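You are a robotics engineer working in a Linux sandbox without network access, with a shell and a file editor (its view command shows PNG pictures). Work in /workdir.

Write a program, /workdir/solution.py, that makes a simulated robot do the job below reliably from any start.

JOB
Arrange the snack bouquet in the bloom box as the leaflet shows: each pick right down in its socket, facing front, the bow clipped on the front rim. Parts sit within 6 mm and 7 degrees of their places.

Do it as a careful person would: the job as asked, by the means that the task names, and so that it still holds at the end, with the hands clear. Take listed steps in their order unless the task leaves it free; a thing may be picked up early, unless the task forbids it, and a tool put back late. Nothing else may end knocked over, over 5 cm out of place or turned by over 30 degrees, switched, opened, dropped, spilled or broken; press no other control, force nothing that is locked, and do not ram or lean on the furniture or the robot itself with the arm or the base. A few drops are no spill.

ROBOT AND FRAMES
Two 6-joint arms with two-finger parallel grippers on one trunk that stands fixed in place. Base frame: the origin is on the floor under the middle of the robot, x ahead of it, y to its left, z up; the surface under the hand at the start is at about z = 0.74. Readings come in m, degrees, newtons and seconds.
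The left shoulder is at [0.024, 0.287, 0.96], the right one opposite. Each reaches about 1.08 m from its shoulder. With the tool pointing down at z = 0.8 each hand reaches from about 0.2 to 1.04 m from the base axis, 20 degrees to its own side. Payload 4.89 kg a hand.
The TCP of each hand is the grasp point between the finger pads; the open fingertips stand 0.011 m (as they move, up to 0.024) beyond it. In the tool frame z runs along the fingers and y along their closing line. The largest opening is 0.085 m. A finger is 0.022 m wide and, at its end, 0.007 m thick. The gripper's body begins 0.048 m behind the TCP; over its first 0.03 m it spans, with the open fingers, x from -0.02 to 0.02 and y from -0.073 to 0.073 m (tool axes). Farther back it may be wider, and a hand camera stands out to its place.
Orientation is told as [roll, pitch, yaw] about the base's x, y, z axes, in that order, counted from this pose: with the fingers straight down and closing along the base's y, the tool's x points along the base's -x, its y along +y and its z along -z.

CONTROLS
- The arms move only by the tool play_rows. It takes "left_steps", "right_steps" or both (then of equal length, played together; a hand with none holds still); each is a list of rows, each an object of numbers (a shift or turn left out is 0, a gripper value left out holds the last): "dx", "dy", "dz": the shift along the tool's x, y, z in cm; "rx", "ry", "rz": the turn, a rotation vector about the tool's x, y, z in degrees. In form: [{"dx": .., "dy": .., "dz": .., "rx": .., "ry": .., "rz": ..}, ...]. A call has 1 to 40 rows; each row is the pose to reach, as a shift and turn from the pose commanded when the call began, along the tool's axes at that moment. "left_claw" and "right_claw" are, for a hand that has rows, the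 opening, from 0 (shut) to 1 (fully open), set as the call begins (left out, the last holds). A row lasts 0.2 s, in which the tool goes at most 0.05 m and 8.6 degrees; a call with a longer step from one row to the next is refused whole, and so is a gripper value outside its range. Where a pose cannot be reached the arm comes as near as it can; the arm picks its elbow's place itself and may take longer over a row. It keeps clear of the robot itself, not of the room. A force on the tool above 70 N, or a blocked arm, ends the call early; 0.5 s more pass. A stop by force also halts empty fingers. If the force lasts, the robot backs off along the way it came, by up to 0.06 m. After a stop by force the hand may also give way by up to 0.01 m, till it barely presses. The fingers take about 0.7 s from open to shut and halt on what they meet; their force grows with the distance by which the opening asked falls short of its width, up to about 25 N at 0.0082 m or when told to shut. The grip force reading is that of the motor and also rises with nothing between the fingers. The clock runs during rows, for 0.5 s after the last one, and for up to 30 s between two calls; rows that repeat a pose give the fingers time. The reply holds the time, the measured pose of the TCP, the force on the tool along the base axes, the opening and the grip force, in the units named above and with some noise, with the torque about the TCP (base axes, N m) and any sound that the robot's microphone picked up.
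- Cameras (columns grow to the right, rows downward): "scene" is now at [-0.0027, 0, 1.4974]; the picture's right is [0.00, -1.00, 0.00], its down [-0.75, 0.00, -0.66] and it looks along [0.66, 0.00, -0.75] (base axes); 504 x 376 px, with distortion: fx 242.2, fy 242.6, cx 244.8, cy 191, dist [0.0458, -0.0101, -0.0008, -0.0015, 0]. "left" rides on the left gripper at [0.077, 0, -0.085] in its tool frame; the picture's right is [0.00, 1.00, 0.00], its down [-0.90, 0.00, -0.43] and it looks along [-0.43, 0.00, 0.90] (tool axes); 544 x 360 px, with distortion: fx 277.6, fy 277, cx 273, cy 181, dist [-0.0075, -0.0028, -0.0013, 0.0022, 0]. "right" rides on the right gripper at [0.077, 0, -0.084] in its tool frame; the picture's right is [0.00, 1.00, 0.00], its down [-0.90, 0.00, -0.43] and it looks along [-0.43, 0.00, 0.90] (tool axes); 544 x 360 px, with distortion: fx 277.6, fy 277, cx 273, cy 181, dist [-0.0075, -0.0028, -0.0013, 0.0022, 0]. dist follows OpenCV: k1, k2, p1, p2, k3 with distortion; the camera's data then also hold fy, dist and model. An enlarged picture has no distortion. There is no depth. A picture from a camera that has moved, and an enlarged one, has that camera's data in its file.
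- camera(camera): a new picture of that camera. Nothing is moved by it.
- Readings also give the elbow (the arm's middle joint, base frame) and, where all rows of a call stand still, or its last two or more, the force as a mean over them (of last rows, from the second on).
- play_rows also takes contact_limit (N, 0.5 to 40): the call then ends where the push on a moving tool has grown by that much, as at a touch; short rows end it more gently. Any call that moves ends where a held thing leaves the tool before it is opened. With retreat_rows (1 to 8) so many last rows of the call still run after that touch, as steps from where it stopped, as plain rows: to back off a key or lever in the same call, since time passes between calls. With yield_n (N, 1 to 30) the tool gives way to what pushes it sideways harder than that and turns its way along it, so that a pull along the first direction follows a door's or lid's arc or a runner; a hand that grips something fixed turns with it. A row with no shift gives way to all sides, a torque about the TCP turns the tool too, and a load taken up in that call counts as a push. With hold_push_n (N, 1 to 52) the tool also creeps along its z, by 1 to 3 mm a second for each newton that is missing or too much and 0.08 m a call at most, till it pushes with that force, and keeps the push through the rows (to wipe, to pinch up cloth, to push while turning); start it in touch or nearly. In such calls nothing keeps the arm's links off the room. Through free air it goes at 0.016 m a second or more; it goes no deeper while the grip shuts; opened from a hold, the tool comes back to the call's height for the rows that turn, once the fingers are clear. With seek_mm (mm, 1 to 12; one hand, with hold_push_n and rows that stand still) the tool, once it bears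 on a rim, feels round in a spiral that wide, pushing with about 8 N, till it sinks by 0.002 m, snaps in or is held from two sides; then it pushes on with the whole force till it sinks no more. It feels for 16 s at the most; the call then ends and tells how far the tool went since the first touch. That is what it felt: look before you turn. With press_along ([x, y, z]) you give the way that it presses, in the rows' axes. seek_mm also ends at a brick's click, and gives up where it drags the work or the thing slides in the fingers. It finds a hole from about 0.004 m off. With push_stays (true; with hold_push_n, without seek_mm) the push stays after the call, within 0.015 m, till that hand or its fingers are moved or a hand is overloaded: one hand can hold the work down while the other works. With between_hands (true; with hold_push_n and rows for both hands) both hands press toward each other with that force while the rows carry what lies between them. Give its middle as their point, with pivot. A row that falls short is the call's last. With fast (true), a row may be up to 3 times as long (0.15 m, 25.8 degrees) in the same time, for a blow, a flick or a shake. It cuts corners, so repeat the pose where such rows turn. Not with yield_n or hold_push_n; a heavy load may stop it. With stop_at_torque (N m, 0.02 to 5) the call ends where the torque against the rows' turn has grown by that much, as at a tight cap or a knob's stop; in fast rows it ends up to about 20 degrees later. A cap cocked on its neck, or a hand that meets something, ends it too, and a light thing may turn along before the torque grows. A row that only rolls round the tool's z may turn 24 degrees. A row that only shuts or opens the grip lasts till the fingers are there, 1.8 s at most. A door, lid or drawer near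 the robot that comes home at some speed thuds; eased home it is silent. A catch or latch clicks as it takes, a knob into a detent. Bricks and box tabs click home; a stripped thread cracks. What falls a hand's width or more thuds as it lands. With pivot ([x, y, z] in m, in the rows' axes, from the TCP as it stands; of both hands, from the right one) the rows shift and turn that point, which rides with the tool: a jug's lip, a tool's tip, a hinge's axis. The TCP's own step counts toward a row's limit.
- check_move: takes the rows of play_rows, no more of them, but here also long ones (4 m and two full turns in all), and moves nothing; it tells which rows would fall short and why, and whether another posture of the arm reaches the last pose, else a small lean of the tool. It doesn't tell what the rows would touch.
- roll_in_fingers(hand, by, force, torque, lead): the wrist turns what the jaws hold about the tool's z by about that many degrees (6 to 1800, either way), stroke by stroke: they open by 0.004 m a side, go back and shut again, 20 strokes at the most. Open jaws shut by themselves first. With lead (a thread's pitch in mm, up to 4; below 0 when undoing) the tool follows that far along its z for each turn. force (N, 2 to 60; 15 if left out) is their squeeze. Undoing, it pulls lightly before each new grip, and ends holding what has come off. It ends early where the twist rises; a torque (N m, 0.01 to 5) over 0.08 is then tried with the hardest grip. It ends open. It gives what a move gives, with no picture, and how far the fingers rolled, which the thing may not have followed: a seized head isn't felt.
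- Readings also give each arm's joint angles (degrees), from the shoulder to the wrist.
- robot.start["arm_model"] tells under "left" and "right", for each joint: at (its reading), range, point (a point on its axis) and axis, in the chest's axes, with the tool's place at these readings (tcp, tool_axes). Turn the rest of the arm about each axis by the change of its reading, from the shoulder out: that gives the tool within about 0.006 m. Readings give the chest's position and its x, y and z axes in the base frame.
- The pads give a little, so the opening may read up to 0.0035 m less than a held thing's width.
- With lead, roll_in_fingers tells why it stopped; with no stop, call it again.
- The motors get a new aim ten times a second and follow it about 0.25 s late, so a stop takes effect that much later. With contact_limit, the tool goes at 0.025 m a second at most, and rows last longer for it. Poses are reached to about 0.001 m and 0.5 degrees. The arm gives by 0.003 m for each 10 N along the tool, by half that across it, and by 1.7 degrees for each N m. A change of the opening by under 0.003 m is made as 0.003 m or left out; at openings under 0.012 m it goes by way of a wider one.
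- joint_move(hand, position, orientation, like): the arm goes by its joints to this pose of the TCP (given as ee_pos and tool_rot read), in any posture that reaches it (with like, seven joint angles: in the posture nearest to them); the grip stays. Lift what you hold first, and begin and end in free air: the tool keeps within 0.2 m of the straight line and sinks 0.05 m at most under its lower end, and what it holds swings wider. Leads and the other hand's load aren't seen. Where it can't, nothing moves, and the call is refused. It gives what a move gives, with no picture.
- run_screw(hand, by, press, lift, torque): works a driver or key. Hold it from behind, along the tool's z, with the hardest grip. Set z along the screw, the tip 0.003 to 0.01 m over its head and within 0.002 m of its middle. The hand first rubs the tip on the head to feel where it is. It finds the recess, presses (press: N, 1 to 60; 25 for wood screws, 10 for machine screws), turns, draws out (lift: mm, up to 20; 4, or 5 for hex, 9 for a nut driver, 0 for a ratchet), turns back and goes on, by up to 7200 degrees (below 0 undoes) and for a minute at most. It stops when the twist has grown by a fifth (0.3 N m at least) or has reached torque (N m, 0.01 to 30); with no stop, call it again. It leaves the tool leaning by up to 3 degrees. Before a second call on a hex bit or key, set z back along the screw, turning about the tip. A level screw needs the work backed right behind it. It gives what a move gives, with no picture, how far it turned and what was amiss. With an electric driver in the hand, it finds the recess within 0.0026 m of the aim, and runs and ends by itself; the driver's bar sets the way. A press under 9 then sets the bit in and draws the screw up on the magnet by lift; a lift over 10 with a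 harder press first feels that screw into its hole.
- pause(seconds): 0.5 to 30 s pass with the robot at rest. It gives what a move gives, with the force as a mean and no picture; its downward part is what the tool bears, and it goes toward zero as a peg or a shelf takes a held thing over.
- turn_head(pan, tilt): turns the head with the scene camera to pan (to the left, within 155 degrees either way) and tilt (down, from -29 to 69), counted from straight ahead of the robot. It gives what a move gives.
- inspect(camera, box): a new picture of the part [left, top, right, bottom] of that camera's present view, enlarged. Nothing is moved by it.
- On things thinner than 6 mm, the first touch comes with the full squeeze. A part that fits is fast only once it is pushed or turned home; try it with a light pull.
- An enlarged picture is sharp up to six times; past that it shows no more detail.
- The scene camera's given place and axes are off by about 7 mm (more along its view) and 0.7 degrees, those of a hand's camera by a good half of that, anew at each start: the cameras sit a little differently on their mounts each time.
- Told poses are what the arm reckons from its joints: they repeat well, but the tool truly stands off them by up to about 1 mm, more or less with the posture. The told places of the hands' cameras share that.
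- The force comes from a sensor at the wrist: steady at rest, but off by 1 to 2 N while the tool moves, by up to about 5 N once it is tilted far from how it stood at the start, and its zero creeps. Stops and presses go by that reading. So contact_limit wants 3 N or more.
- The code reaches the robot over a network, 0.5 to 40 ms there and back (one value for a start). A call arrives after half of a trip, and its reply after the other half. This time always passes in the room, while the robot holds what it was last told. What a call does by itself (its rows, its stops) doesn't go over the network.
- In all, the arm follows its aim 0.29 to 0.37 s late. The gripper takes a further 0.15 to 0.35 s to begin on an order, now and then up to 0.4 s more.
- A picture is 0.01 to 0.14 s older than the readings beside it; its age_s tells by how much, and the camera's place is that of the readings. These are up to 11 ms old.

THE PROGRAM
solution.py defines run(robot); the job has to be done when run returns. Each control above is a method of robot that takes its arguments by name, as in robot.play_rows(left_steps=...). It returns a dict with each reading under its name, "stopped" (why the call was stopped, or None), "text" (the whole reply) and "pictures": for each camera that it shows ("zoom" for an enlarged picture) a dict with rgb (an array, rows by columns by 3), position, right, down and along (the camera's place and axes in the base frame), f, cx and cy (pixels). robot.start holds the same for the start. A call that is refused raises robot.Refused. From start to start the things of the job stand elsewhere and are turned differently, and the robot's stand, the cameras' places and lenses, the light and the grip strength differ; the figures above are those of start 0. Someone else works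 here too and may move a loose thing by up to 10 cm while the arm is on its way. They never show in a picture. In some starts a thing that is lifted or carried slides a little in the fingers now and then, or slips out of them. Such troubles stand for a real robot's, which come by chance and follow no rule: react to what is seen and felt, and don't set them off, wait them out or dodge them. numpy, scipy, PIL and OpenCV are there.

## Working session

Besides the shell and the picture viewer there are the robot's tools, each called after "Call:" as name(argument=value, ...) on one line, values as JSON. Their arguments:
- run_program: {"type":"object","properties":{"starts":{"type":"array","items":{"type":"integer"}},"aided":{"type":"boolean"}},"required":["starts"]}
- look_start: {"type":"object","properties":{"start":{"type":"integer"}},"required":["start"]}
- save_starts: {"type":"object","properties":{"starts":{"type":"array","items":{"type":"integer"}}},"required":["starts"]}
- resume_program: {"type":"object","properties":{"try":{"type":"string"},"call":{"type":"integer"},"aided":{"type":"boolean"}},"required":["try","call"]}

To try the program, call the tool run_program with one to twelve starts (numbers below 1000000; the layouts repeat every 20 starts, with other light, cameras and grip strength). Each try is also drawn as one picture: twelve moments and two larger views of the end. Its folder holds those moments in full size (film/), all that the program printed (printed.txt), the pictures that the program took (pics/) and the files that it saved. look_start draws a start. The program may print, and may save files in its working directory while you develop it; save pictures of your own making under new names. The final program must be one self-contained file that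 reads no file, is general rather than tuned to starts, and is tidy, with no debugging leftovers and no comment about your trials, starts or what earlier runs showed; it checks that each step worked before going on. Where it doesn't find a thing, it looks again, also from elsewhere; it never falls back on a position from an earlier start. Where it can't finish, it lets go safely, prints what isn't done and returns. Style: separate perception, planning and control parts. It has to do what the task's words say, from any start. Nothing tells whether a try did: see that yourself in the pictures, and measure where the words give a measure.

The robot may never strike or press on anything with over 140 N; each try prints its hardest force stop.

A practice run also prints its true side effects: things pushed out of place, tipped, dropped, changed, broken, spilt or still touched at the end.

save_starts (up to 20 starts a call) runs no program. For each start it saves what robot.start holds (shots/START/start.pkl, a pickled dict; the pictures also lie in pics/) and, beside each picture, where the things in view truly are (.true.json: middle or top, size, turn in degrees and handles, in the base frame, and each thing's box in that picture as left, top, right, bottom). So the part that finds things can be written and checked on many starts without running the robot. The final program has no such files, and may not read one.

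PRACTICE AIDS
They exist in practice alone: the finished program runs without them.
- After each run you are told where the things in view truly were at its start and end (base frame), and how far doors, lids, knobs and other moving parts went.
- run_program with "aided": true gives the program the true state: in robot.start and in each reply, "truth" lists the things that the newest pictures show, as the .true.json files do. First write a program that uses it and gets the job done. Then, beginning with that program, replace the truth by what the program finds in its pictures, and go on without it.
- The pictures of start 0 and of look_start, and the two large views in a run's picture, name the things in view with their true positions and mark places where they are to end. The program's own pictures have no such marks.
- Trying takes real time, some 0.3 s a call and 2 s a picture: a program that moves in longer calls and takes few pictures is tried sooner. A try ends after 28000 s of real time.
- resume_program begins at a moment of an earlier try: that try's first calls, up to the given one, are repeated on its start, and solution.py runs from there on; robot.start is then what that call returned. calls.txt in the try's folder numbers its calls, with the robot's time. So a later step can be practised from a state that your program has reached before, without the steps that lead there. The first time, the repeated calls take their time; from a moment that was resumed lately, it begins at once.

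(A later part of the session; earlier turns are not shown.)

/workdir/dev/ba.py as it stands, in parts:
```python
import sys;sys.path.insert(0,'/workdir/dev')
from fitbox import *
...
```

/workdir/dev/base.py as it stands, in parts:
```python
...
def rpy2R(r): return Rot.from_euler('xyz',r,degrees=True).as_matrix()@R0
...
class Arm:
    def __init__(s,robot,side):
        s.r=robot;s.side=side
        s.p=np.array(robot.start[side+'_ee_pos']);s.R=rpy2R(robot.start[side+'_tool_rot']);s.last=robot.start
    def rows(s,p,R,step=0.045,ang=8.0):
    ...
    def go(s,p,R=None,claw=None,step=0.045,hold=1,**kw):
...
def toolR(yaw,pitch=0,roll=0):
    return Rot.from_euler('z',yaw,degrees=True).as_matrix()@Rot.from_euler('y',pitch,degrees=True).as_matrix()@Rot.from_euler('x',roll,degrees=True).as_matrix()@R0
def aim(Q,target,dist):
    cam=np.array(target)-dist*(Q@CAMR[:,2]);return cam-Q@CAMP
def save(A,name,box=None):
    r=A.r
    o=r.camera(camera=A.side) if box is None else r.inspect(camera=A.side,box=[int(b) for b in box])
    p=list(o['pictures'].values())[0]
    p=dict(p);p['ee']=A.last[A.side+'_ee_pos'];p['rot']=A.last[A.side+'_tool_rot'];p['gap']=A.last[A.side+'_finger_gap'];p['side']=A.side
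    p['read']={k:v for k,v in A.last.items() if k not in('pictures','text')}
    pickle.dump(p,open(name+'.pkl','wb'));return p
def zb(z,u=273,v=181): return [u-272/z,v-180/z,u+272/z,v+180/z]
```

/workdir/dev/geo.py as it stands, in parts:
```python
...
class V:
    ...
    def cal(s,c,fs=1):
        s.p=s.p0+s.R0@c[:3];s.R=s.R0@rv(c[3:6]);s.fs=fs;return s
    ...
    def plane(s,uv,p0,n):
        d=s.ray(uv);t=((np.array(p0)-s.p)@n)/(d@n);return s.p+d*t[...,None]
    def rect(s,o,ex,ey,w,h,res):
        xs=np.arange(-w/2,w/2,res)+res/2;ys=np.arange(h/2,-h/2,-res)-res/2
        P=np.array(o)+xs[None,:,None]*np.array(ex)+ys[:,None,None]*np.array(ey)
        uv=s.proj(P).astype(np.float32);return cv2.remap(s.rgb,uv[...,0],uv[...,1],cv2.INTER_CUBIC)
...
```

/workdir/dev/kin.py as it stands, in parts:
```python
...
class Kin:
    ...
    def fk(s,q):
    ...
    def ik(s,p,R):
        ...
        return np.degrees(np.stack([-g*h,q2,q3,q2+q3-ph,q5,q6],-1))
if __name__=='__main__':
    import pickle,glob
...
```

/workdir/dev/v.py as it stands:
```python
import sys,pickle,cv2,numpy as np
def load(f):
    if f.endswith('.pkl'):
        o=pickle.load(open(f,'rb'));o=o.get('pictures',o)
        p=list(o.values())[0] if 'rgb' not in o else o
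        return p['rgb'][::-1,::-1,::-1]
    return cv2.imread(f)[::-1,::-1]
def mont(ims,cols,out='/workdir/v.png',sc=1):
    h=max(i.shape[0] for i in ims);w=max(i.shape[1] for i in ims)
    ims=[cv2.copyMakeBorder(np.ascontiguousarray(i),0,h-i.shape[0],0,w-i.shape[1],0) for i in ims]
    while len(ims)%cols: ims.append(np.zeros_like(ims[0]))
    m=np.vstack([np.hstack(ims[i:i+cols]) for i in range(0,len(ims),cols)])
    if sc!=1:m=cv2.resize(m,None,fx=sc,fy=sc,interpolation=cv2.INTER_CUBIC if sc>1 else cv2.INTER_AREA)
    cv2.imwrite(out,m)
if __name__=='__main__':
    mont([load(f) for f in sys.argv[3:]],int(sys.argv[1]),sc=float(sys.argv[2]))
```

View /workdir/v.png

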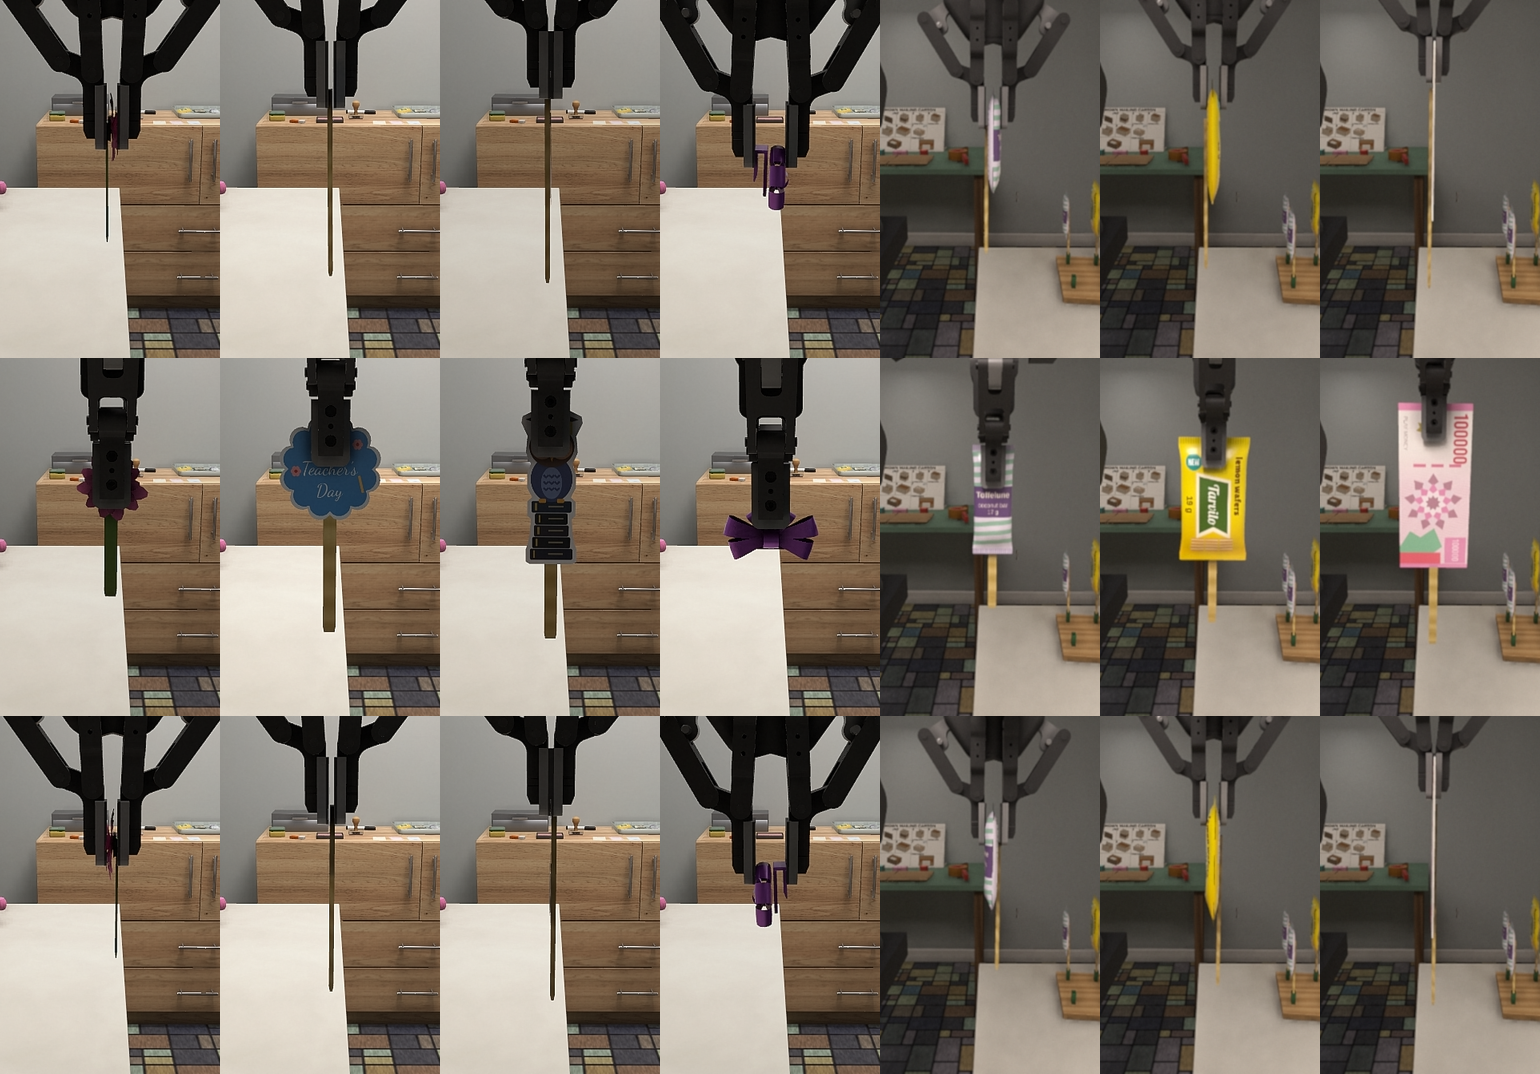

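View /workdir/v2.png

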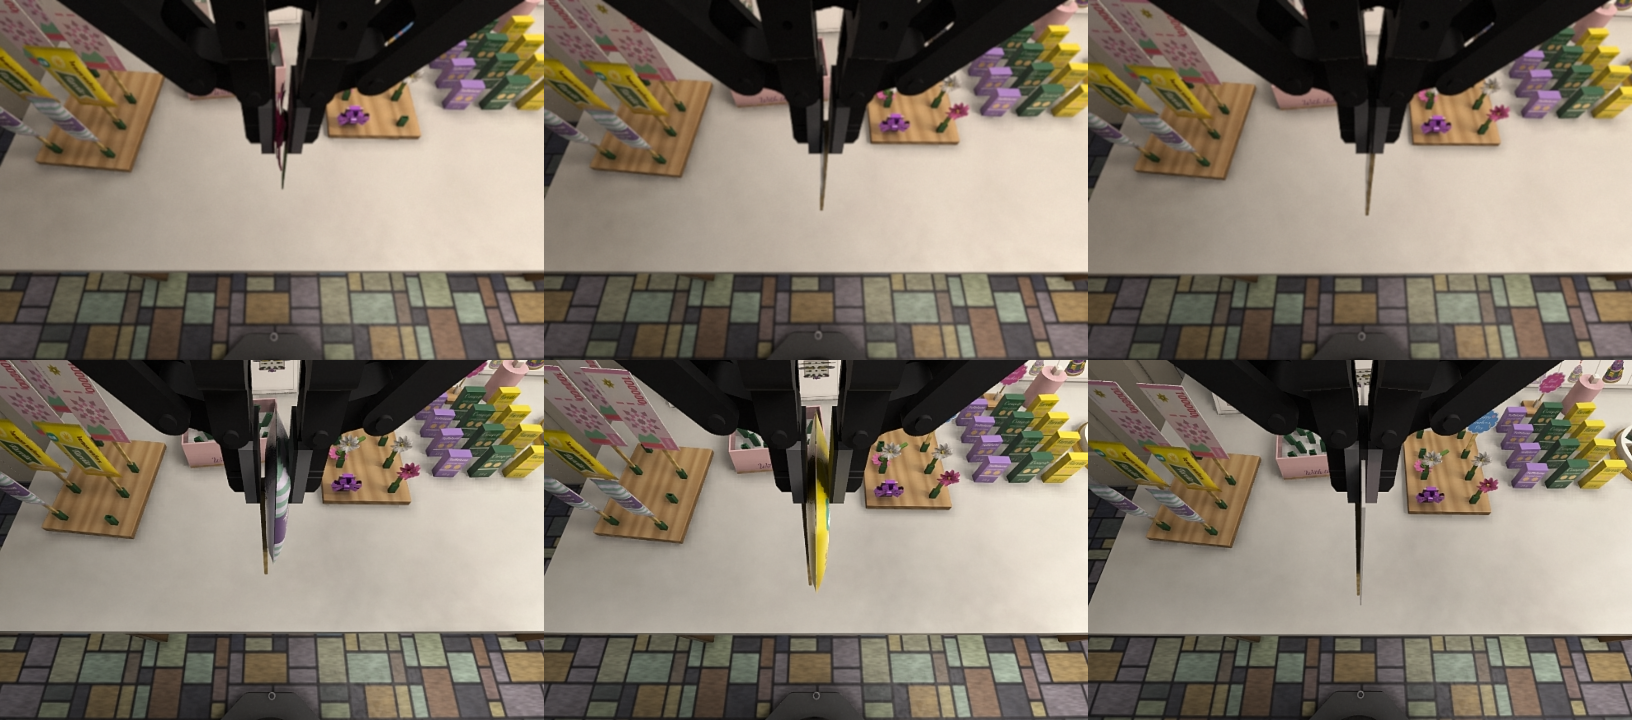

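```bash
cd /workdir/runs/006_start4; cat > ../../dev/rectp.py <<'E'
import sys;sys.path.insert(0,'/workdir/dev')
from geo import *;from v import mont
X=np.load('/workdir/dev/ba.npy');CAL={'left':X[69:75],'right':X[76:82]}
def get(n,y,tip=''):
    v=V(f'{n}_{y}{tip}.pkl');v.cal(CAL[v.raw['side']]);o=pickle.load(open(f'{n}_{y}_hold.pk','rb'));sd='left' if v.raw['side']=='right' else 'right'
    return v,np.array(o[sd+'_ee_pos']),rpy2R(o[sd+'_tool_rot'])
def grid(im,w,h,res,zc,step):
    im=np.ascontiguousarray((255*(im/255.)**.6).astype(np.uint8)[:,:,::-1])
    for z in np.arange(-.1,.3,step):
        r=int((z-zc+h/2)/res)
        if 0<=r<im.shape[0]:cv2.line(im,(0,r),(8,r),(0,0,255));cv2.putText(im,'%d'%round(z*1000),(9,r+4),0,.33,(0,0,255))
    for x in np.arange(-.05,.051,step):
        c=int((x+w/2)/res);cv2.line(im,(c,im.shape[0]-8),(c,im.shape[0]),(0,0,255))
    return im
if __name__=='__main__':
    ims=[]
    for n,zc,h in [('daisy',.04,.12),('greet',.06,.16),('owl',.06,.18),('coco',.07,.2),('wafer',.09,.22),('money',.11,.26)]:
        for y,w in((0,.08),(90,.04)):
            v,p,R=get(n,y);ims.append(grid(v.rect(p+R[:,2]*.11,R[:,0 if y==0 else 1],-R[:,2],w,.27,.00045),w,.27,.00045,.11,.01))
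    cv2.imwrite('/workdir/v.png',np.hstack(ims))
    ims=[]
    for n,zc in [('daisy',.075),('owl',.133),('coco',.145),('money',.222)]:
        for y in(0,90):
            v,p,R=get(n,y,'_tip');ims.append(grid(v.rect(p+R[:,2]*zc,R[:,0 if y==0 else 1],-R[:,2],.02,.03,.0001),.02,.03,.0001,zc,.005))
    a=np.hstack(ims);ims=[]
    for y,w in((0,.07),(90,.045),(-90,.045)):
        v,p,R=get('bow',y,'_tip');ims.append(grid(v.rect(p+R[:,2]*.03,R[:,0 if y==0 else 1],-R[:,2],w,.045,.0001),w,.045,.0001,.03,.005))
    b=np.hstack(ims);mont([a,b],1,'/workdir/v2.png')
E
python3 ../../dev/rectp.py
```

```text
(no output)
```

View /workdir/v.png

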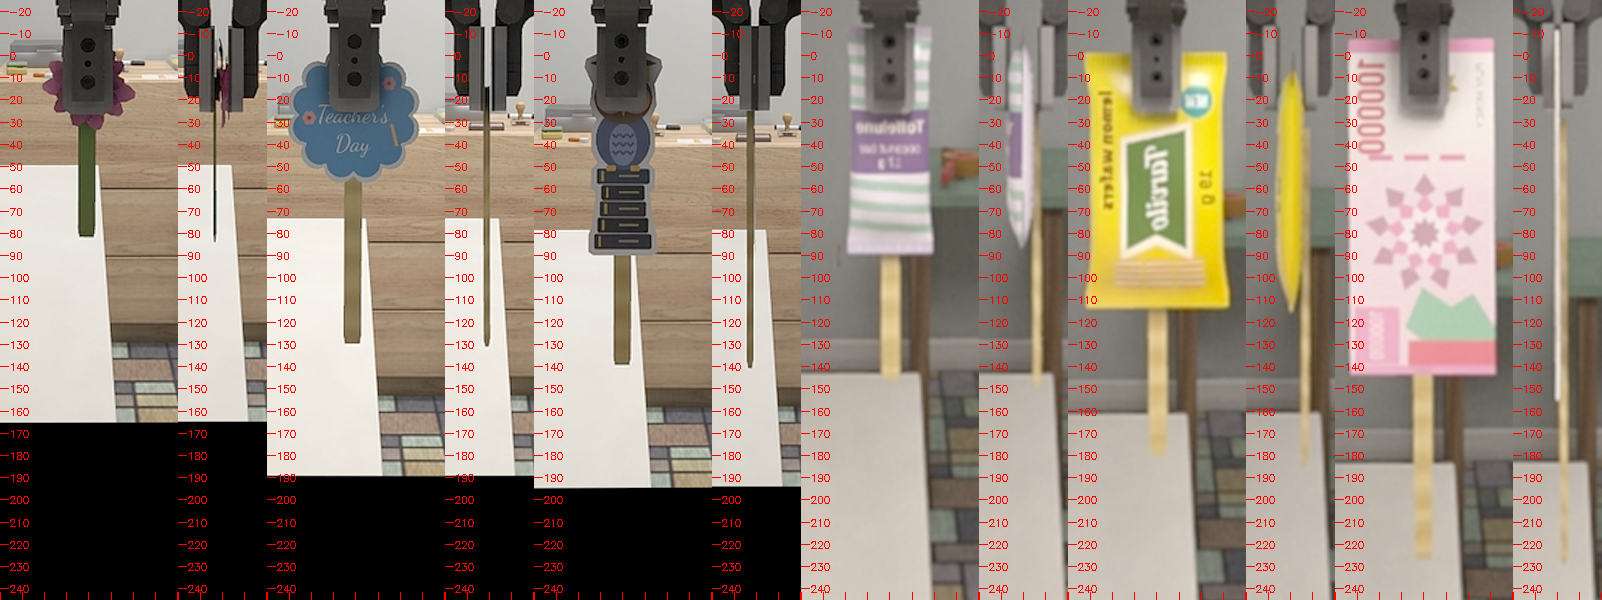

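View /workdir/v2.png

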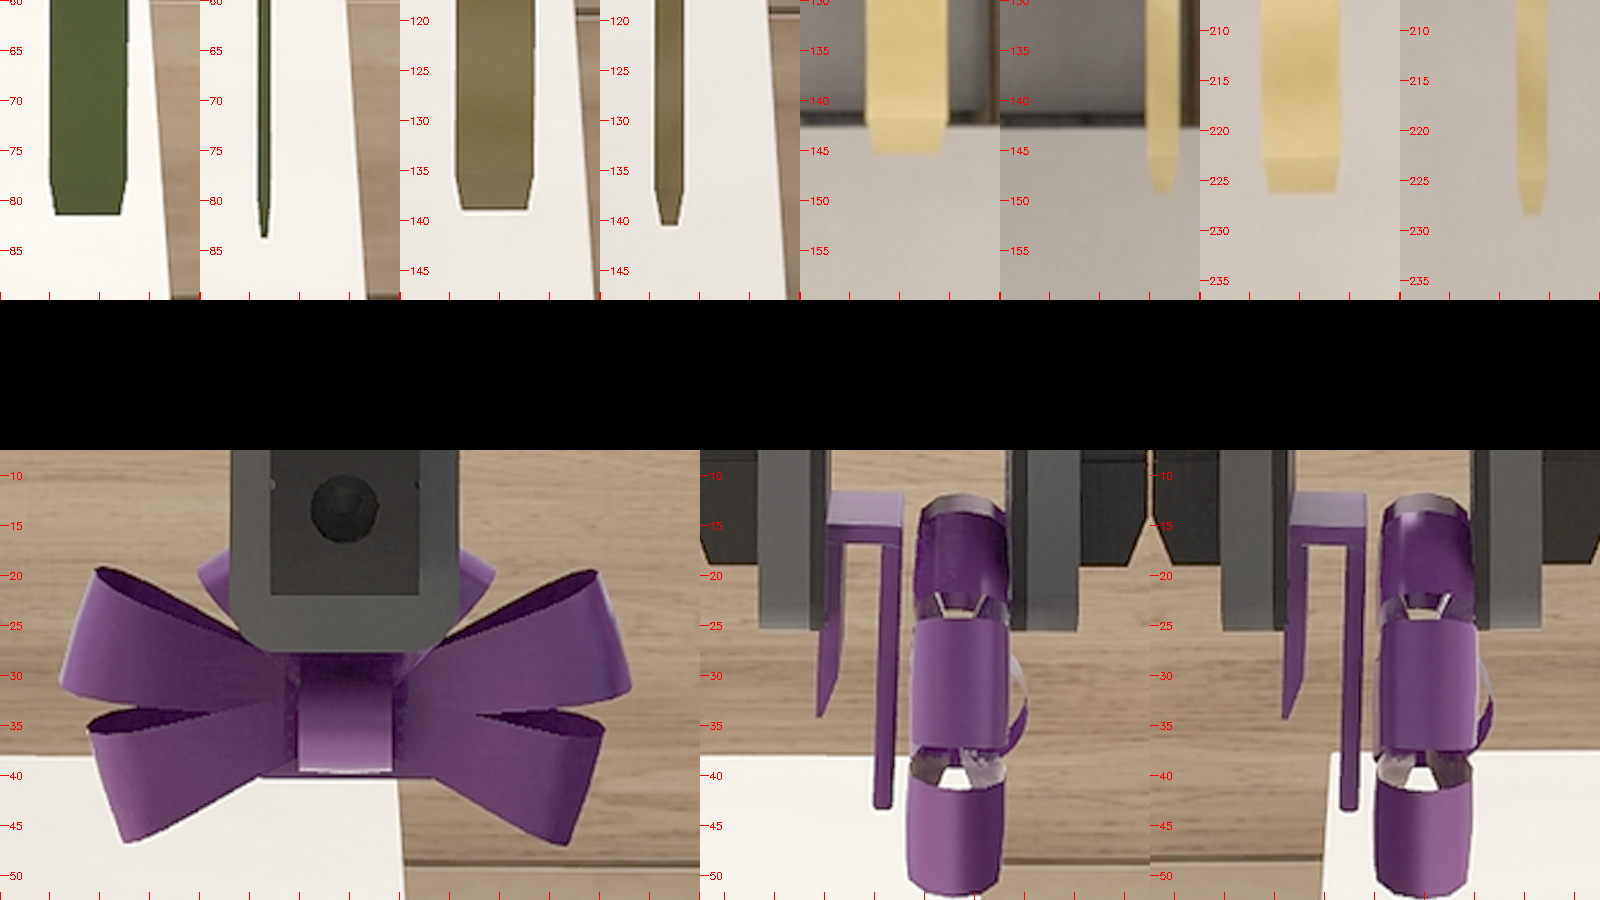

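```bash
cd /workdir/runs/006_start4; python3 -c "
import sys;sys.path.insert(0,'/workdir/dev')
from v import *
ims=[load(f)[80:260,182:362] for f in ['daisy_pre.pkl','daisy_grip.pkl','daisy_own.pkl']]
ims=[cv2.resize(np.ascontiguousarray(i),None,fx=2.5,fy=2.5,interpolation=cv2.INTER_CUBIC) for i in ims]
mont(ims,3)
"
```

```text
(no output)
```

View /workdir/v.png

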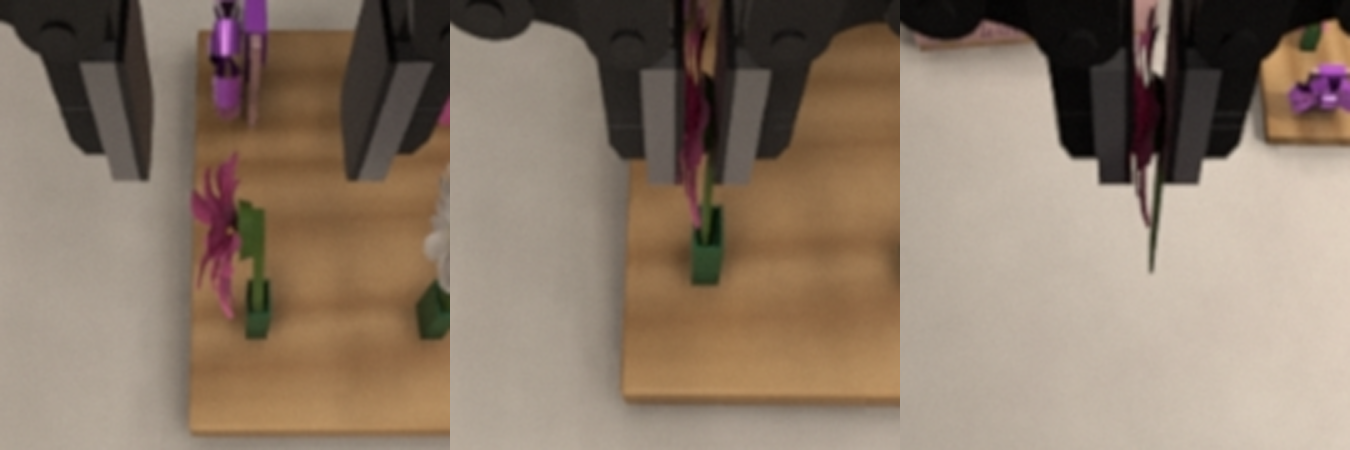

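```bash
cd /workdir/runs/006_start4; python3 -c "
import sys;sys.path.insert(0,'/workdir/dev')
from rectp import *
np.set_printoptions(precision=1,suppress=True)
for f,pts,zs in [('daisy_pre',[(258,285),(258,336),(253,205)],[.777,.752,.826]),('daisy_grip',[(707-450,232),(707-450,283),(709-450,190)],[.777,.752,.79])]:
    v=V(f+'.pkl').cal(CAL['right']);p=np.array(v.raw['ee']);R=rpy2R(v.raw['rot'])
    for (a,b),z in zip(pts,zs):
        uv=np.array([543-(182+(a+.5)/2.5-.5),359-(80+(b+.5)/2.5-.5)]);P=v.plane(uv,[0,0,z],np.array([0,0,1.]));print(f,P*1000,R.T@(P-p)*1000)
"
cd /workdir; cat dev/base.py > solution.py; sed '/^if __name__/,$d' dev/kin.py >> solution.py; cat >> solution.py <<'E'
def run(robot):
    L=Arm(robot,'left');R=Arm(robot,'right');T=robot.start['truth'];pickle.dump(T,open('truth.pk','wb'))
    for A,g in((L,1),(R,-1)):
        A.K=Kin(A.side);A.go([A.p[0],A.p[1],1.12]);A.go([.25,g*.55,1.15],toolR(0))
    robot.turn_head(pan=0,tilt=48)
    o=robot.camera(camera='scene');pickle.dump(o['pictures']['scene'],open('scene.pkl','wb'))
    o=robot.inspect(camera='scene',box=[126,94,378,282]);pickle.dump(o['pictures']['zoom'],open('scenez.pkl','wb'))
    def jgo(A,p,Q):
        q1=A.K.ik(p,Q);q0=A.K.ik(A.p,A.R)
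        if not np.isfinite(q1).all() or q1[2]<20 or abs(q1[5])>170:return False
        n=int(np.ceil(max(np.abs(q1-q0).max()/4.5,np.linalg.norm(p-A.p)/.03,1)));P,Rs,_=A.K.fk(q0+(q1-q0)*np.linspace(0,1,n+1)[1:,None])
        for i in range(0,n,38):
            rows=[dict(zip(('dx','dy','dz','rx','ry','rz'),map(float,np.r_[A.R.T@(a-A.p)*100,Rot.from_matrix(A.R.T@b).as_rotvec(degrees=True)]))) for a,b in zip(P[i:i+38],Rs[i:i+38])]
            A.last=robot.play_rows(**{A.side+'_steps':rows+[rows[-1]]*2});k=min(i+38,n)-1;A.p,A.R=P[k],Rs[k]
        return True
    def views(A,c,name,yaws,z,zoom):
        k=0
        for yaw in yaws:
            Q=toolR(yaw);p=aim(Q,c,(z+.085-c[2])/.902)
            if jgo(A,p,Q):save(A,'%s%d'%(name,k),zb(zoom));k+=1
    box=[t for t in T if t['name']=='bloom box'][0]['centre']
    st=[t for t in T if t['tilt']<10];lo=[t for t in T if t['tilt']>10]
    mo=[t for t in st if t['name']=='wafer pick'];gr=[t for t in st if t['name'] in('greeting pick','clip-on bow')]
    def mid(ts,d):
        a=np.radians(ts[0]['yaw']);c=np.mean([t['centre'] for t in ts],0)+d*np.array([-np.sin(a),np.cos(a),0]);c[2]=.78;return c
    views(L,np.array(box),'box',[0,70],1.06,2)
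    views(L,mid(mo,.03),'lrack',[70,0,-70],1.09,1.6)
    for i,t in enumerate(lo):
        if 'coco' in t['name']:views(L,np.array(t['centre']),'loose%d_'%i,[-80,0,80],1.05,2.6)
    jgo(L,np.array([.25,.55,1.15]),toolR(0))
    views(R,mid(gr,.03),'rrack',[70,0,-70],1.08,1.8)
    for i,t in enumerate(lo):
        if 'daisy' in t['name']:views(R,np.array(t['centre']),'loose%d_'%i,[-80,0,80],1.0,3)
    pickle.dump(robot.camera(camera='scene')['truth'],open('truth2.pk','wb'))
E
```

```text
daisy_pre [ 615.1 -228.4  777. ] [ -4.7  -6.8 110.7]
daisy_pre [ 616.  -237.4  752. ] [  4.2  -7.8 135.7]
daisy_pre [ 611.7 -226.   826. ] [-7.  -3.3 61.7]
daisy_grip [ 612.  -233.8  777. ] [ 0.8 -3.9 61.4]
daisy_grip [ 613.  -237.5  752. ] [ 4.4 -4.9 86.4]
daisy_grip [ 612.  -229.2  790. ] [-3.8 -3.9 48.4]
```

Call:
run_program(starts=[0,1,2,3,4,6,7], aided=true)

```text
start 0: the program crashed; ended at 9 s after 8 calls; force stops 0; side effects: none; picture: runs/007_start0/film.png
truly, at the start (base frame, m): bloom box middle [0.691, -0.006, 0.774], turned 39.0 degrees; pink daisy pick middle [0.834, -0.244, 0.801], turned -31.0 degrees; white daisy pick middle [0.783, -0.143, 0.801], turned -31.0 degrees; white daisy pick middle [0.865, -0.192, 0.801], turned -31.0 degrees; pink daisy pick middle [0.814, -0.092, 0.801], turned -31.0 degrees; owl pick middle [0.848, -0.035, 0.828], turned -31.0 degrees; greeting pick middle [0.899, -0.136, 0.823], turned -31.0 degrees; owl pick middle [0.93, -0.085, 0.828], turned -31.0 degrees; coconut pick middle [0.422, 0.168, 0.837], turned -73.0 degrees; wafer pick middle [0.479, 0.186, 0.848], turned -73.0 degrees; wafer pick middle [0.507, 0.094, 0.848], turned -73.0 degrees; coconut pick middle [0.437, 0.039, 0.763], turned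 55.0 degrees; money pick middle [0.54, 0.205, 0.874], turned -73.0 degrees; money pick middle [0.569, 0.113, 0.874], turned -73.0 degrees; money pick middle [0.597, 0.223, 0.874], turned -73.0 degrees; clip-on bow middle [0.752, -0.193, 0.786], turned -31.0 degrees
truly, at the end (base frame, m): bloom box middle [0.691, -0.006, 0.774], turned 39.0 degrees; pink daisy pick middle [0.834, -0.244, 0.801], turned -31.0 degrees; white daisy pick middle [0.783, -0.143, 0.801], turned -31.0 degrees; white daisy pick middle [0.865, -0.192, 0.801], turned -31.0 degrees; pink daisy pick middle [0.814, -0.092, 0.801], turned -31.0 degrees; owl pick middle [0.848, -0.035, 0.828], turned -31.0 degrees; greeting pick middle [0.899, -0.136, 0.823], turned -31.0 degrees; owl pick middle [0.93, -0.085, 0.828], turned -31.0 degrees; coconut pick middle [0.422, 0.168, 0.837], turned -73.0 degrees; wafer pick middle [0.479, 0.186, 0.848], turned -73.0 degrees; wafer pick middle [0.507, 0.094, 0.848], turned -73.0 degrees; coconut pick middle [0.437, 0.039, 0.763], turned 55.0 degrees; money pick middle [0.54, 0.205, 0.874], turned -73.0 degrees; money pick middle [0.569, 0.113, 0.874], turned -73.0 degrees; money pick middle [0.597, 0.223, 0.874], turned -73.0 degrees; clip-on bow middle [0.752, -0.193, 0.786], turned -31.0 degrees
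Traceback (most recent call last):
  File "solution.py", line 97, in run
    views(L,np.array(box),'box',[0,70],1.06,2)
    ~~~~~^^^^^^^^^^^^^^^^^^^^^^^^^^^^^^^^^^^^^
  File "solution.py", line 91, in views
    if jgo(A,p,Q):save(A,'%s%d'%(name,k),zb(zoom));k+=1
       ~~~^^^^^^^
  File "solution.py", line 85, in jgo
    A.last=robot.play_rows(**{A.side+'_steps':rows+[rows[-1]]*2});k=min(i+38,n)-1;A.p,A.R=P[k],Rs[k]
           ~~~~~~~~~~~~~~~^^^^^^^^^^^^^^^^^^^^^^^^^^^^^^^^^^^^^^^
Refused: row 20 steps farther than a row can; nothing moved

start 1: the program ran to its end; ended at 61 s after 31 calls; force stops 0; side effects: none; picture: runs/007_start1/film.png
truly, at the start (base frame, m): bloom box middle [0.611, 0.037, 0.774], turned -59.0 degrees; pink daisy pick middle [0.463, -0.254, 0.801], turned -122.0 degrees; white daisy pick middle [0.565, -0.205, 0.801], turned -122.0 degrees; white daisy pick middle [0.537, -0.293, 0.762], turned 20.0 degrees; pink daisy pick middle [0.615, -0.237, 0.801], turned -122.0 degrees; owl pick middle [0.671, -0.272, 0.828], turned -122.0 degrees; greeting pick middle [0.569, -0.321, 0.823], turned -122.0 degrees; owl pick middle [0.62, -0.353, 0.828], turned -122.0 degrees; coconut pick middle [0.566, 0.336, 0.837], turned -91.0 degrees; wafer pick middle [0.625, 0.335, 0.848], turned -91.0 degrees; wafer pick middle [0.624, 0.239, 0.848], turned -91.0 degrees; coconut pick middle [0.565, 0.24, 0.837], turned -91.0 degrees; money pick middle [0.689, 0.334, 0.874], turned -91.0 degrees; money pick middle [0.688, 0.238, 0.874], turned -91.0 degrees; money pick middle [0.749, 0.334, 0.874], turned -91.0 degrees; clip-on bow middle [0.515, -0.173, 0.786], turned -122.0 degrees
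truly, at the end (base frame, m): bloom box middle [0.611, 0.037, 0.774], turned -59.0 degrees; pink daisy pick middle [0.463, -0.254, 0.801], turned -122.0 degrees; white daisy pick middle [0.565, -0.205, 0.801], turned -122.0 degrees; white daisy pick middle [0.537, -0.293, 0.762], turned 20.0 degrees; pink daisy pick middle [0.615, -0.237, 0.801], turned -122.0 degrees; owl pick middle [0.671, -0.272, 0.828], turned -122.0 degrees; greeting pick middle [0.569, -0.321, 0.823], turned -122.0 degrees; owl pick middle [0.62, -0.353, 0.828], turned -122.0 degrees; coconut pick middle [0.566, 0.336, 0.837], turned -91.0 degrees; wafer pick middle [0.625, 0.335, 0.848], turned -91.0 degrees; wafer pick middle [0.624, 0.239, 0.848], turned -91.0 degrees; coconut pick middle [0.565, 0.24, 0.837], turned -91.0 degrees; money pick middle [0.689, 0.334, 0.874], turned -91.0 degrees; money pick middle [0.688, 0.238, 0.874], turned -91.0 degrees; money pick middle [0.749, 0.334, 0.874], turned -91.0 degrees; clip-on bow middle [0.515, -0.173, 0.786], turned -122.0 degrees

start 2: the program ran to its end; ended at 83 s after 38 calls; force stops 0; side effects: none; picture: runs/007_start2/film.png
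truly, at the start (base frame, m): bloom box middle [0.561, -0.045, 0.774], turned -62.0 degrees; pink daisy pick middle [0.545, -0.305, 0.801], turned -104.0 degrees; white daisy pick middle [0.627, -0.227, 0.801], turned -104.0 degrees; white daisy pick middle [0.629, -0.319, 0.762], turned 17.0 degrees; pink daisy pick middle [0.677, -0.23, 0.762], turned 158.0 degrees; owl pick middle [0.749, -0.258, 0.828], turned -104.0 degrees; greeting pick middle [0.667, -0.336, 0.823], turned -104.0 degrees; owl pick middle [0.725, -0.351, 0.828], turned -104.0 degrees; coconut pick middle [0.429, 0.215, 0.837], turned -86.0 degrees; wafer pick middle [0.489, 0.218, 0.848], turned -86.0 degrees; wafer pick middle [0.495, 0.123, 0.848], turned -86.0 degrees; coconut pick middle [0.435, 0.119, 0.837], turned -86.0 degrees; money pick middle [0.553, 0.222, 0.874], turned -86.0 degrees; money pick middle [0.559, 0.126, 0.874], turned -86.0 degrees; money pick middle [0.613, 0.226, 0.874], turned -86.0 degrees; clip-on bow middle [0.571, -0.212, 0.786], turned -104.0 degrees
truly, at the end (base frame, m): bloom box middle [0.561, -0.045, 0.774], turned -62.0 degrees; pink daisy pick middle [0.545, -0.305, 0.801], turned -104.0 degrees; white daisy pick middle [0.627, -0.227, 0.801], turned -104.0 degrees; white daisy pick middle [0.629, -0.319, 0.762], turned 17.0 degrees; pink daisy pick middle [0.677, -0.23, 0.762], turned 158.0 degrees; owl pick middle [0.749, -0.258, 0.828], turned -104.0 degrees; greeting pick middle [0.667, -0.336, 0.823], turned -104.0 degrees; owl pick middle [0.725, -0.351, 0.828], turned -104.0 degrees; coconut pick middle [0.429, 0.215, 0.837], turned -86.0 degrees; wafer pick middle [0.489, 0.218, 0.848], turned -86.0 degrees; wafer pick middle [0.495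, 0.123, 0.848], turned -86.0 degrees; coconut pick middle [0.435, 0.119, 0.837], turned -86.0 degrees; money pick middle [0.553, 0.222, 0.874], turned -86.0 degrees; money pick middle [0.559, 0.126, 0.874], turned -86.0 degrees; money pick middle [0.613, 0.226, 0.874], turned -86.0 degrees; clip-on bow middle [0.571, -0.212, 0.786], turned -104.0 degrees

start 3: the program crashed; ended at 9 s after 8 calls; force stops 0; side effects: none; picture: runs/007_start3/film.png
truly, at the start (base frame, m): bloom box middle [0.668, -0.049, 0.774], turned -117.0 degrees; pink daisy pick middle [0.584, -0.402, 0.801], turned -98.0 degrees; white daisy pick middle [0.657, -0.316, 0.801], turned -98.0 degrees; white daisy pick middle [0.644, -0.411, 0.801], turned -98.0 degrees; pink daisy pick middle [0.71, -0.335, 0.762], turned -124.0 degrees; owl pick middle [0.782, -0.333, 0.828], turned -98.0 degrees; greeting pick middle [0.709, -0.42, 0.823], turned -98.0 degrees; owl pick middle [0.768, -0.428, 0.828], turned -98.0 degrees; coconut pick middle [0.538, 0.271, 0.757], turned 147.0 degrees; wafer pick middle [0.574, 0.226, 0.848], turned -86.0 degrees; wafer pick middle [0.58, 0.13, 0.848], turned -86.0 degrees; coconut pick middle [0.521, 0.126, 0.837], turned -86.0 degrees; money pick middle [0.638, 0.23, 0.874], turned -86.0 degrees; money pick middle [0.644, 0.134, 0.874], turned -86.0 degrees; money pick middle [0.698, 0.234, 0.874], turned -86.0 degrees; clip-on bow middle [0.599, -0.307, 0.786], turned -98.0 degrees
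truly, at the end (base frame, m): bloom box middle [0.668, -0.049, 0.774], turned -117.0 degrees; pink daisy pick middle [0.584, -0.402, 0.801], turned -98.0 degrees; white daisy pick middle [0.657, -0.316, 0.801], turned -98.0 degrees; white daisy pick middle [0.644, -0.411, 0.801], turned -98.0 degrees; pink daisy pick middle [0.71, -0.335, 0.762], turned -124.0 degrees; owl pick middle [0.782, -0.333, 0.828], turned -98.0 degrees; greeting pick middle [0.709, -0.42, 0.823], turned -98.0 degrees; owl pick middle [0.768, -0.428, 0.828], turned -98.0 degrees; coconut pick middle [0.538, 0.271, 0.757], turned 147.0 degrees; wafer pick middle [0.574, 0.226, 0.848], turned -86.0 degrees; wafer pick middle [0.58, 0.13, 0.848], turned -86.0 degrees; coconut pick middle [0.521, 0.126, 0.837], turned -86.0 degrees; money pick middle [0.638, 0.23, 0.874], turned -86.0 degrees; money pick middle [0.644, 0.134, 0.874], turned -86.0 degrees; money pick middle [0.698, 0.234, 0.874], turned -86.0 degrees; clip-on bow middle [0.599, -0.307, 0.786], turned -98.0 degrees
Traceback (most recent call last):
  File "solution.py", line 97, in run
    views(L,np.array(box),'box',[0,70],1.06,2)
    ~~~~~^^^^^^^^^^^^^^^^^^^^^^^^^^^^^^^^^^^^^
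  File "solution.py", line 91, in views
    if jgo(A,p,Q):save(A,'%s%d'%(name,k),zb(zoom));k+=1
       ~~~^^^^^^^
  File "solution.py", line 85, in jgo
    A.last=robot.play_rows(**{A.side+'_steps':rows+[rows[-1]]*2});k=min(i+38,n)-1;A.p,A.R=P[k],Rs[k]
           ~~~~~~~~~~~~~~~^^^^^^^^^^^^^^^^^^^^^^^^^^^^^^^^^^^^^^^
Refused: row 21 steps farther than a row can; nothing moved

start 4: the program crashed; ended at 9 s after 8 calls; force stops 0; side effects: none; picture: runs/007_start4/film.png
truly, at the start (base frame, m): bloom box middle [0.746, 0.079, 0.774], turned -84.0 degrees; pink daisy pick middle [0.608, -0.233, 0.801], turned -90.0 degrees; white daisy pick middle [0.668, -0.137, 0.801], turned -90.0 degrees; white daisy pick middle [0.668, -0.233, 0.801], turned -90.0 degrees; pink daisy pick middle [0.717, -0.159, 0.762], turned -146.0 degrees; owl pick middle [0.794, -0.138, 0.828], turned -90.0 degrees; greeting pick middle [0.734, -0.234, 0.823], turned -90.0 degrees; owl pick middle [0.793, -0.234, 0.828], turned -90.0 degrees; coconut pick middle [0.546, 0.381, 0.837], turned -96.0 degrees; wafer pick middle [0.605, 0.375, 0.848], turned -96.0 degrees; wafer pick middle [0.596, 0.28, 0.848], turned -96.0 degrees; coconut pick middle [0.537, 0.286, 0.837], turned -96.0 degrees; money pick middle [0.669, 0.369, 0.874], turned -96.0 degrees; money pick middle [0.66, 0.273, 0.874], turned -96.0 degrees; money pick middle [0.729, 0.363, 0.874], turned -96.0 degrees; clip-on bow middle [0.609, -0.137, 0.786], turned -90.0 degrees
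truly, at the end (base frame, m): bloom box middle [0.746, 0.079, 0.774], turned -84.0 degrees; pink daisy pick middle [0.608, -0.233, 0.801], turned -90.0 degrees; white daisy pick middle [0.668, -0.137, 0.801], turned -90.0 degrees; white daisy pick middle [0.668, -0.233, 0.801], turned -90.0 degrees; pink daisy pick middle [0.717, -0.159, 0.762], turned -146.0 degrees; owl pick middle [0.794, -0.138, 0.828], turned -90.0 degrees; greeting pick middle [0.734, -0.234, 0.823], turned -90.0 degrees; owl pick middle [0.793, -0.234, 0.828], turned -90.0 degrees; coconut pick middle [0.546, 0.381, 0.837], turned -96.0 degrees; wafer pick middle [0.605, 0.375, 0.848], turned -96.0 degrees; wafer pick middle [0.596, 0.28, 0.848], turned -96.0 degrees; coconut pick middle [0.537, 0.286, 0.837], turned -96.0 degrees; money pick middle [0.669, 0.369, 0.874], turned -96.0 degrees; money pick middle [0.66, 0.273, 0.874], turned -96.0 degrees; money pick middle [0.729, 0.363, 0.874], turned -96.0 degrees; clip-on bow middle [0.609, -0.137, 0.786], turned -90.0 degrees
Traceback (most recent call last):
  File "solution.py", line 97, in run
    views(L,np.array(box),'box',[0,70],1.06,2)
    ~~~~~^^^^^^^^^^^^^^^^^^^^^^^^^^^^^^^^^^^^^
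  File "solution.py", line 91, in views
    if jgo(A,p,Q):save(A,'%s%d'%(name,k),zb(zoom));k+=1
       ~~~^^^^^^^
  File "solution.py", line 85, in jgo
    A.last=robot.play_rows(**{A.side+'_steps':rows+[rows[-1]]*2});k=min(i+38,n)-1;A.p,A.R=P[k],Rs[k]
           ~~~~~~~~~~~~~~~^^^^^^^^^^^^^^^^^^^^^^^^^^^^^^^^^^^^^^^
Refused: row 20 steps farther than a row can; nothing moved

start 6: the program crashed; ended at 10 s after 8 calls; force stops 0; side effects: none; picture: runs/007_start6/film.png
truly, at the start (base frame, m): bloom box middle [0.655, -0.036, 0.774], turned -16.0 degrees; pink daisy pick middle [0.604, -0.315, 0.749], turned -144.0 degrees; white daisy pick middle [0.669, -0.199, 0.801], turned -78.0 degrees; white daisy pick middle [0.688, -0.293, 0.801], turned -78.0 degrees; pink daisy pick middle [0.728, -0.187, 0.801], turned -78.0 degrees; owl pick middle [0.792, -0.173, 0.828], turned -78.0 degrees; greeting pick middle [0.753, -0.279, 0.823], turned -78.0 degrees; owl pick middle [0.811, -0.267, 0.828], turned -78.0 degrees; coconut pick middle [0.461, 0.229, 0.837], turned -60.0 degrees; wafer pick middle [0.513, 0.259, 0.848], turned -60.0 degrees; wafer pick middle [0.561, 0.176, 0.848], turned -60.0 degrees; coconut pick middle [0.509, 0.146, 0.837], turned -60.0 degrees; money pick middle [0.568, 0.291, 0.874], turned -60.0 degrees; money pick middle [0.616, 0.207, 0.874], turned -60.0 degrees; money pick middle [0.62, 0.321, 0.874], turned -60.0 degrees; clip-on bow middle [0.611, -0.211, 0.786], turned -78.0 degrees
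truly, at the end (base frame, m): bloom box middle [0.655, -0.036, 0.774], turned -16.0 degrees; pink daisy pick middle [0.604, -0.315, 0.749], turned -144.0 degrees; white daisy pick middle [0.669, -0.199, 0.801], turned -78.0 degrees; white daisy pick middle [0.688, -0.293, 0.801], turned -78.0 degrees; pink daisy pick middle [0.728, -0.187, 0.801], turned -78.0 degrees; owl pick middle [0.792, -0.173, 0.828], turned -78.0 degrees; greeting pick middle [0.753, -0.279, 0.823], turned -78.0 degrees; owl pick middle [0.811, -0.267, 0.828], turned -78.0 degrees; coconut pick middle [0.461, 0.229, 0.837], turned -60.0 degrees; wafer pick middle [0.513, 0.259, 0.848], turned -60.0 degrees; wafer pick middle [0.561, 0.176, 0.848], turned -60.0 degrees; coconut pick middle [0.509, 0.146, 0.837], turned -60.0 degrees; money pick middle [0.568, 0.291, 0.874], turned -60.0 degrees; money pick middle [0.616, 0.207, 0.874], turned -60.0 degrees; money pick middle [0.62, 0.321, 0.874], turned -60.0 degrees; clip-on bow middle [0.611, -0.211, 0.786], turned -78.0 degrees
Traceback (most recent call last):
  File "solution.py", line 97, in run
    views(L,np.array(box),'box',[0,70],1.06,2)
    ~~~~~^^^^^^^^^^^^^^^^^^^^^^^^^^^^^^^^^^^^^
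  File "solution.py", line 91, in views
    if jgo(A,p,Q):save(A,'%s%d'%(name,k),zb(zoom));k+=1
       ~~~^^^^^^^
  File "solution.py", line 85, in jgo
    A.last=robot.play_rows(**{A.side+'_steps':rows+[rows[-1]]*2});k=min(i+38,n)-1;A.p,A.R=P[k],Rs[k]
           ~~~~~~~~~~~~~~~^^^^^^^^^^^^^^^^^^^^^^^^^^^^^^^^^^^^^^^
Refused: row 22 steps farther than a row can; nothing moved

start 7: the program ran to its end; ended at 80 s after 38 calls; force stops 0; side effects: none; picture: runs/007_start7/film.png
truly, at the start (base frame, m): bloom box middle [0.625, 0.085, 0.774], turned -76.0 degrees; pink daisy pick middle [0.458, -0.212, 0.801], turned -104.0 degrees; white daisy pick middle [0.531, -0.135, 0.762], turned 0.0 degrees; white daisy pick middle [0.517, -0.227, 0.801], turned -104.0 degrees; pink daisy pick middle [0.596, -0.138, 0.762], turned 122.0 degrees; owl pick middle [0.662, -0.165, 0.828], turned -104.0 degrees; greeting pick middle [0.58, -0.243, 0.823], turned -104.0 degrees; owl pick middle [0.638, -0.258, 0.828], turned -104.0 degrees; coconut pick middle [0.538, 0.357, 0.837], turned -94.0 degrees; wafer pick middle [0.597, 0.352, 0.848], turned -94.0 degrees; wafer pick middle [0.59, 0.257, 0.848], turned -94.0 degrees; coconut pick middle [0.53, 0.261, 0.837], turned -94.0 degrees; money pick middle [0.661, 0.347, 0.874], turned -94.0 degrees; money pick middle [0.654, 0.252, 0.874], turned -94.0 degrees; money pick middle [0.721, 0.343, 0.874], turned -94.0 degrees; clip-on bow middle [0.483, -0.12, 0.786], turned -104.0 degrees
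truly, at the end (base frame, m): bloom box middle [0.625, 0.085, 0.774], turned -76.0 degrees; pink daisy pick middle [0.458, -0.212, 0.801], turned -104.0 degrees; white daisy pick middle [0.531, -0.135, 0.762], turned 0.0 degrees; white daisy pick middle [0.517, -0.227, 0.801], turned -104.0 degrees; pink daisy pick middle [0.596, -0.138, 0.762], turned 122.0 degrees; owl pick middle [0.662, -0.165, 0.828], turned -104.0 degrees; greeting pick middle [0.58, -0.243, 0.823], turned -104.0 degrees; owl pick middle [0.638, -0.258, 0.828], turned -104.0 degrees; coconut pick middle [0.538, 0.357, 0.837], turned -94.0 degrees; wafer pick middle [0.597, 0.352, 0.848], turned -94.0 degrees; wafer pick middle [0.59, 0.257, 0.848], turned -94.0 degrees; coconut pick middle [0.53, 0.261, 0.837], turned -94.0 degrees; money pick middle [0.661, 0.347, 0.874], turned -94.0 degrees; money pick middle [0.654, 0.252, 0.874], turned -94.0 degrees; money pick middle [0.721, 0.343, 0.874], turned -94.0 degrees; clip-on bow middle [0.483, -0.12, 0.786], turned -104.0 degrees
```

```bash
cd /workdir; python3 - <<'E'
s=open('solution.py').read()
s=s.replace("n=int(np.ceil(max(np.abs(q1-q0).max()/4.5,np.linalg.norm(p-A.p)/.03,1)));","P,Rs,_=A.K.fk(q0+(q1-q0)*np.linspace(0,1,51)[:,None]);n=int(np.ceil(max(np.linalg.norm(np.diff(P,axis=0),axis=1).max()*50/.04,np.degrees(Rot.from_matrix(Rs[1:]@Rs[:-1].transpose(0,2,1)).magnitude()).max()*50/7,1)));")
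open('solution.py','w').write(s)
E
cp solution.py dev/collect.py
```

```text
(no output)
```

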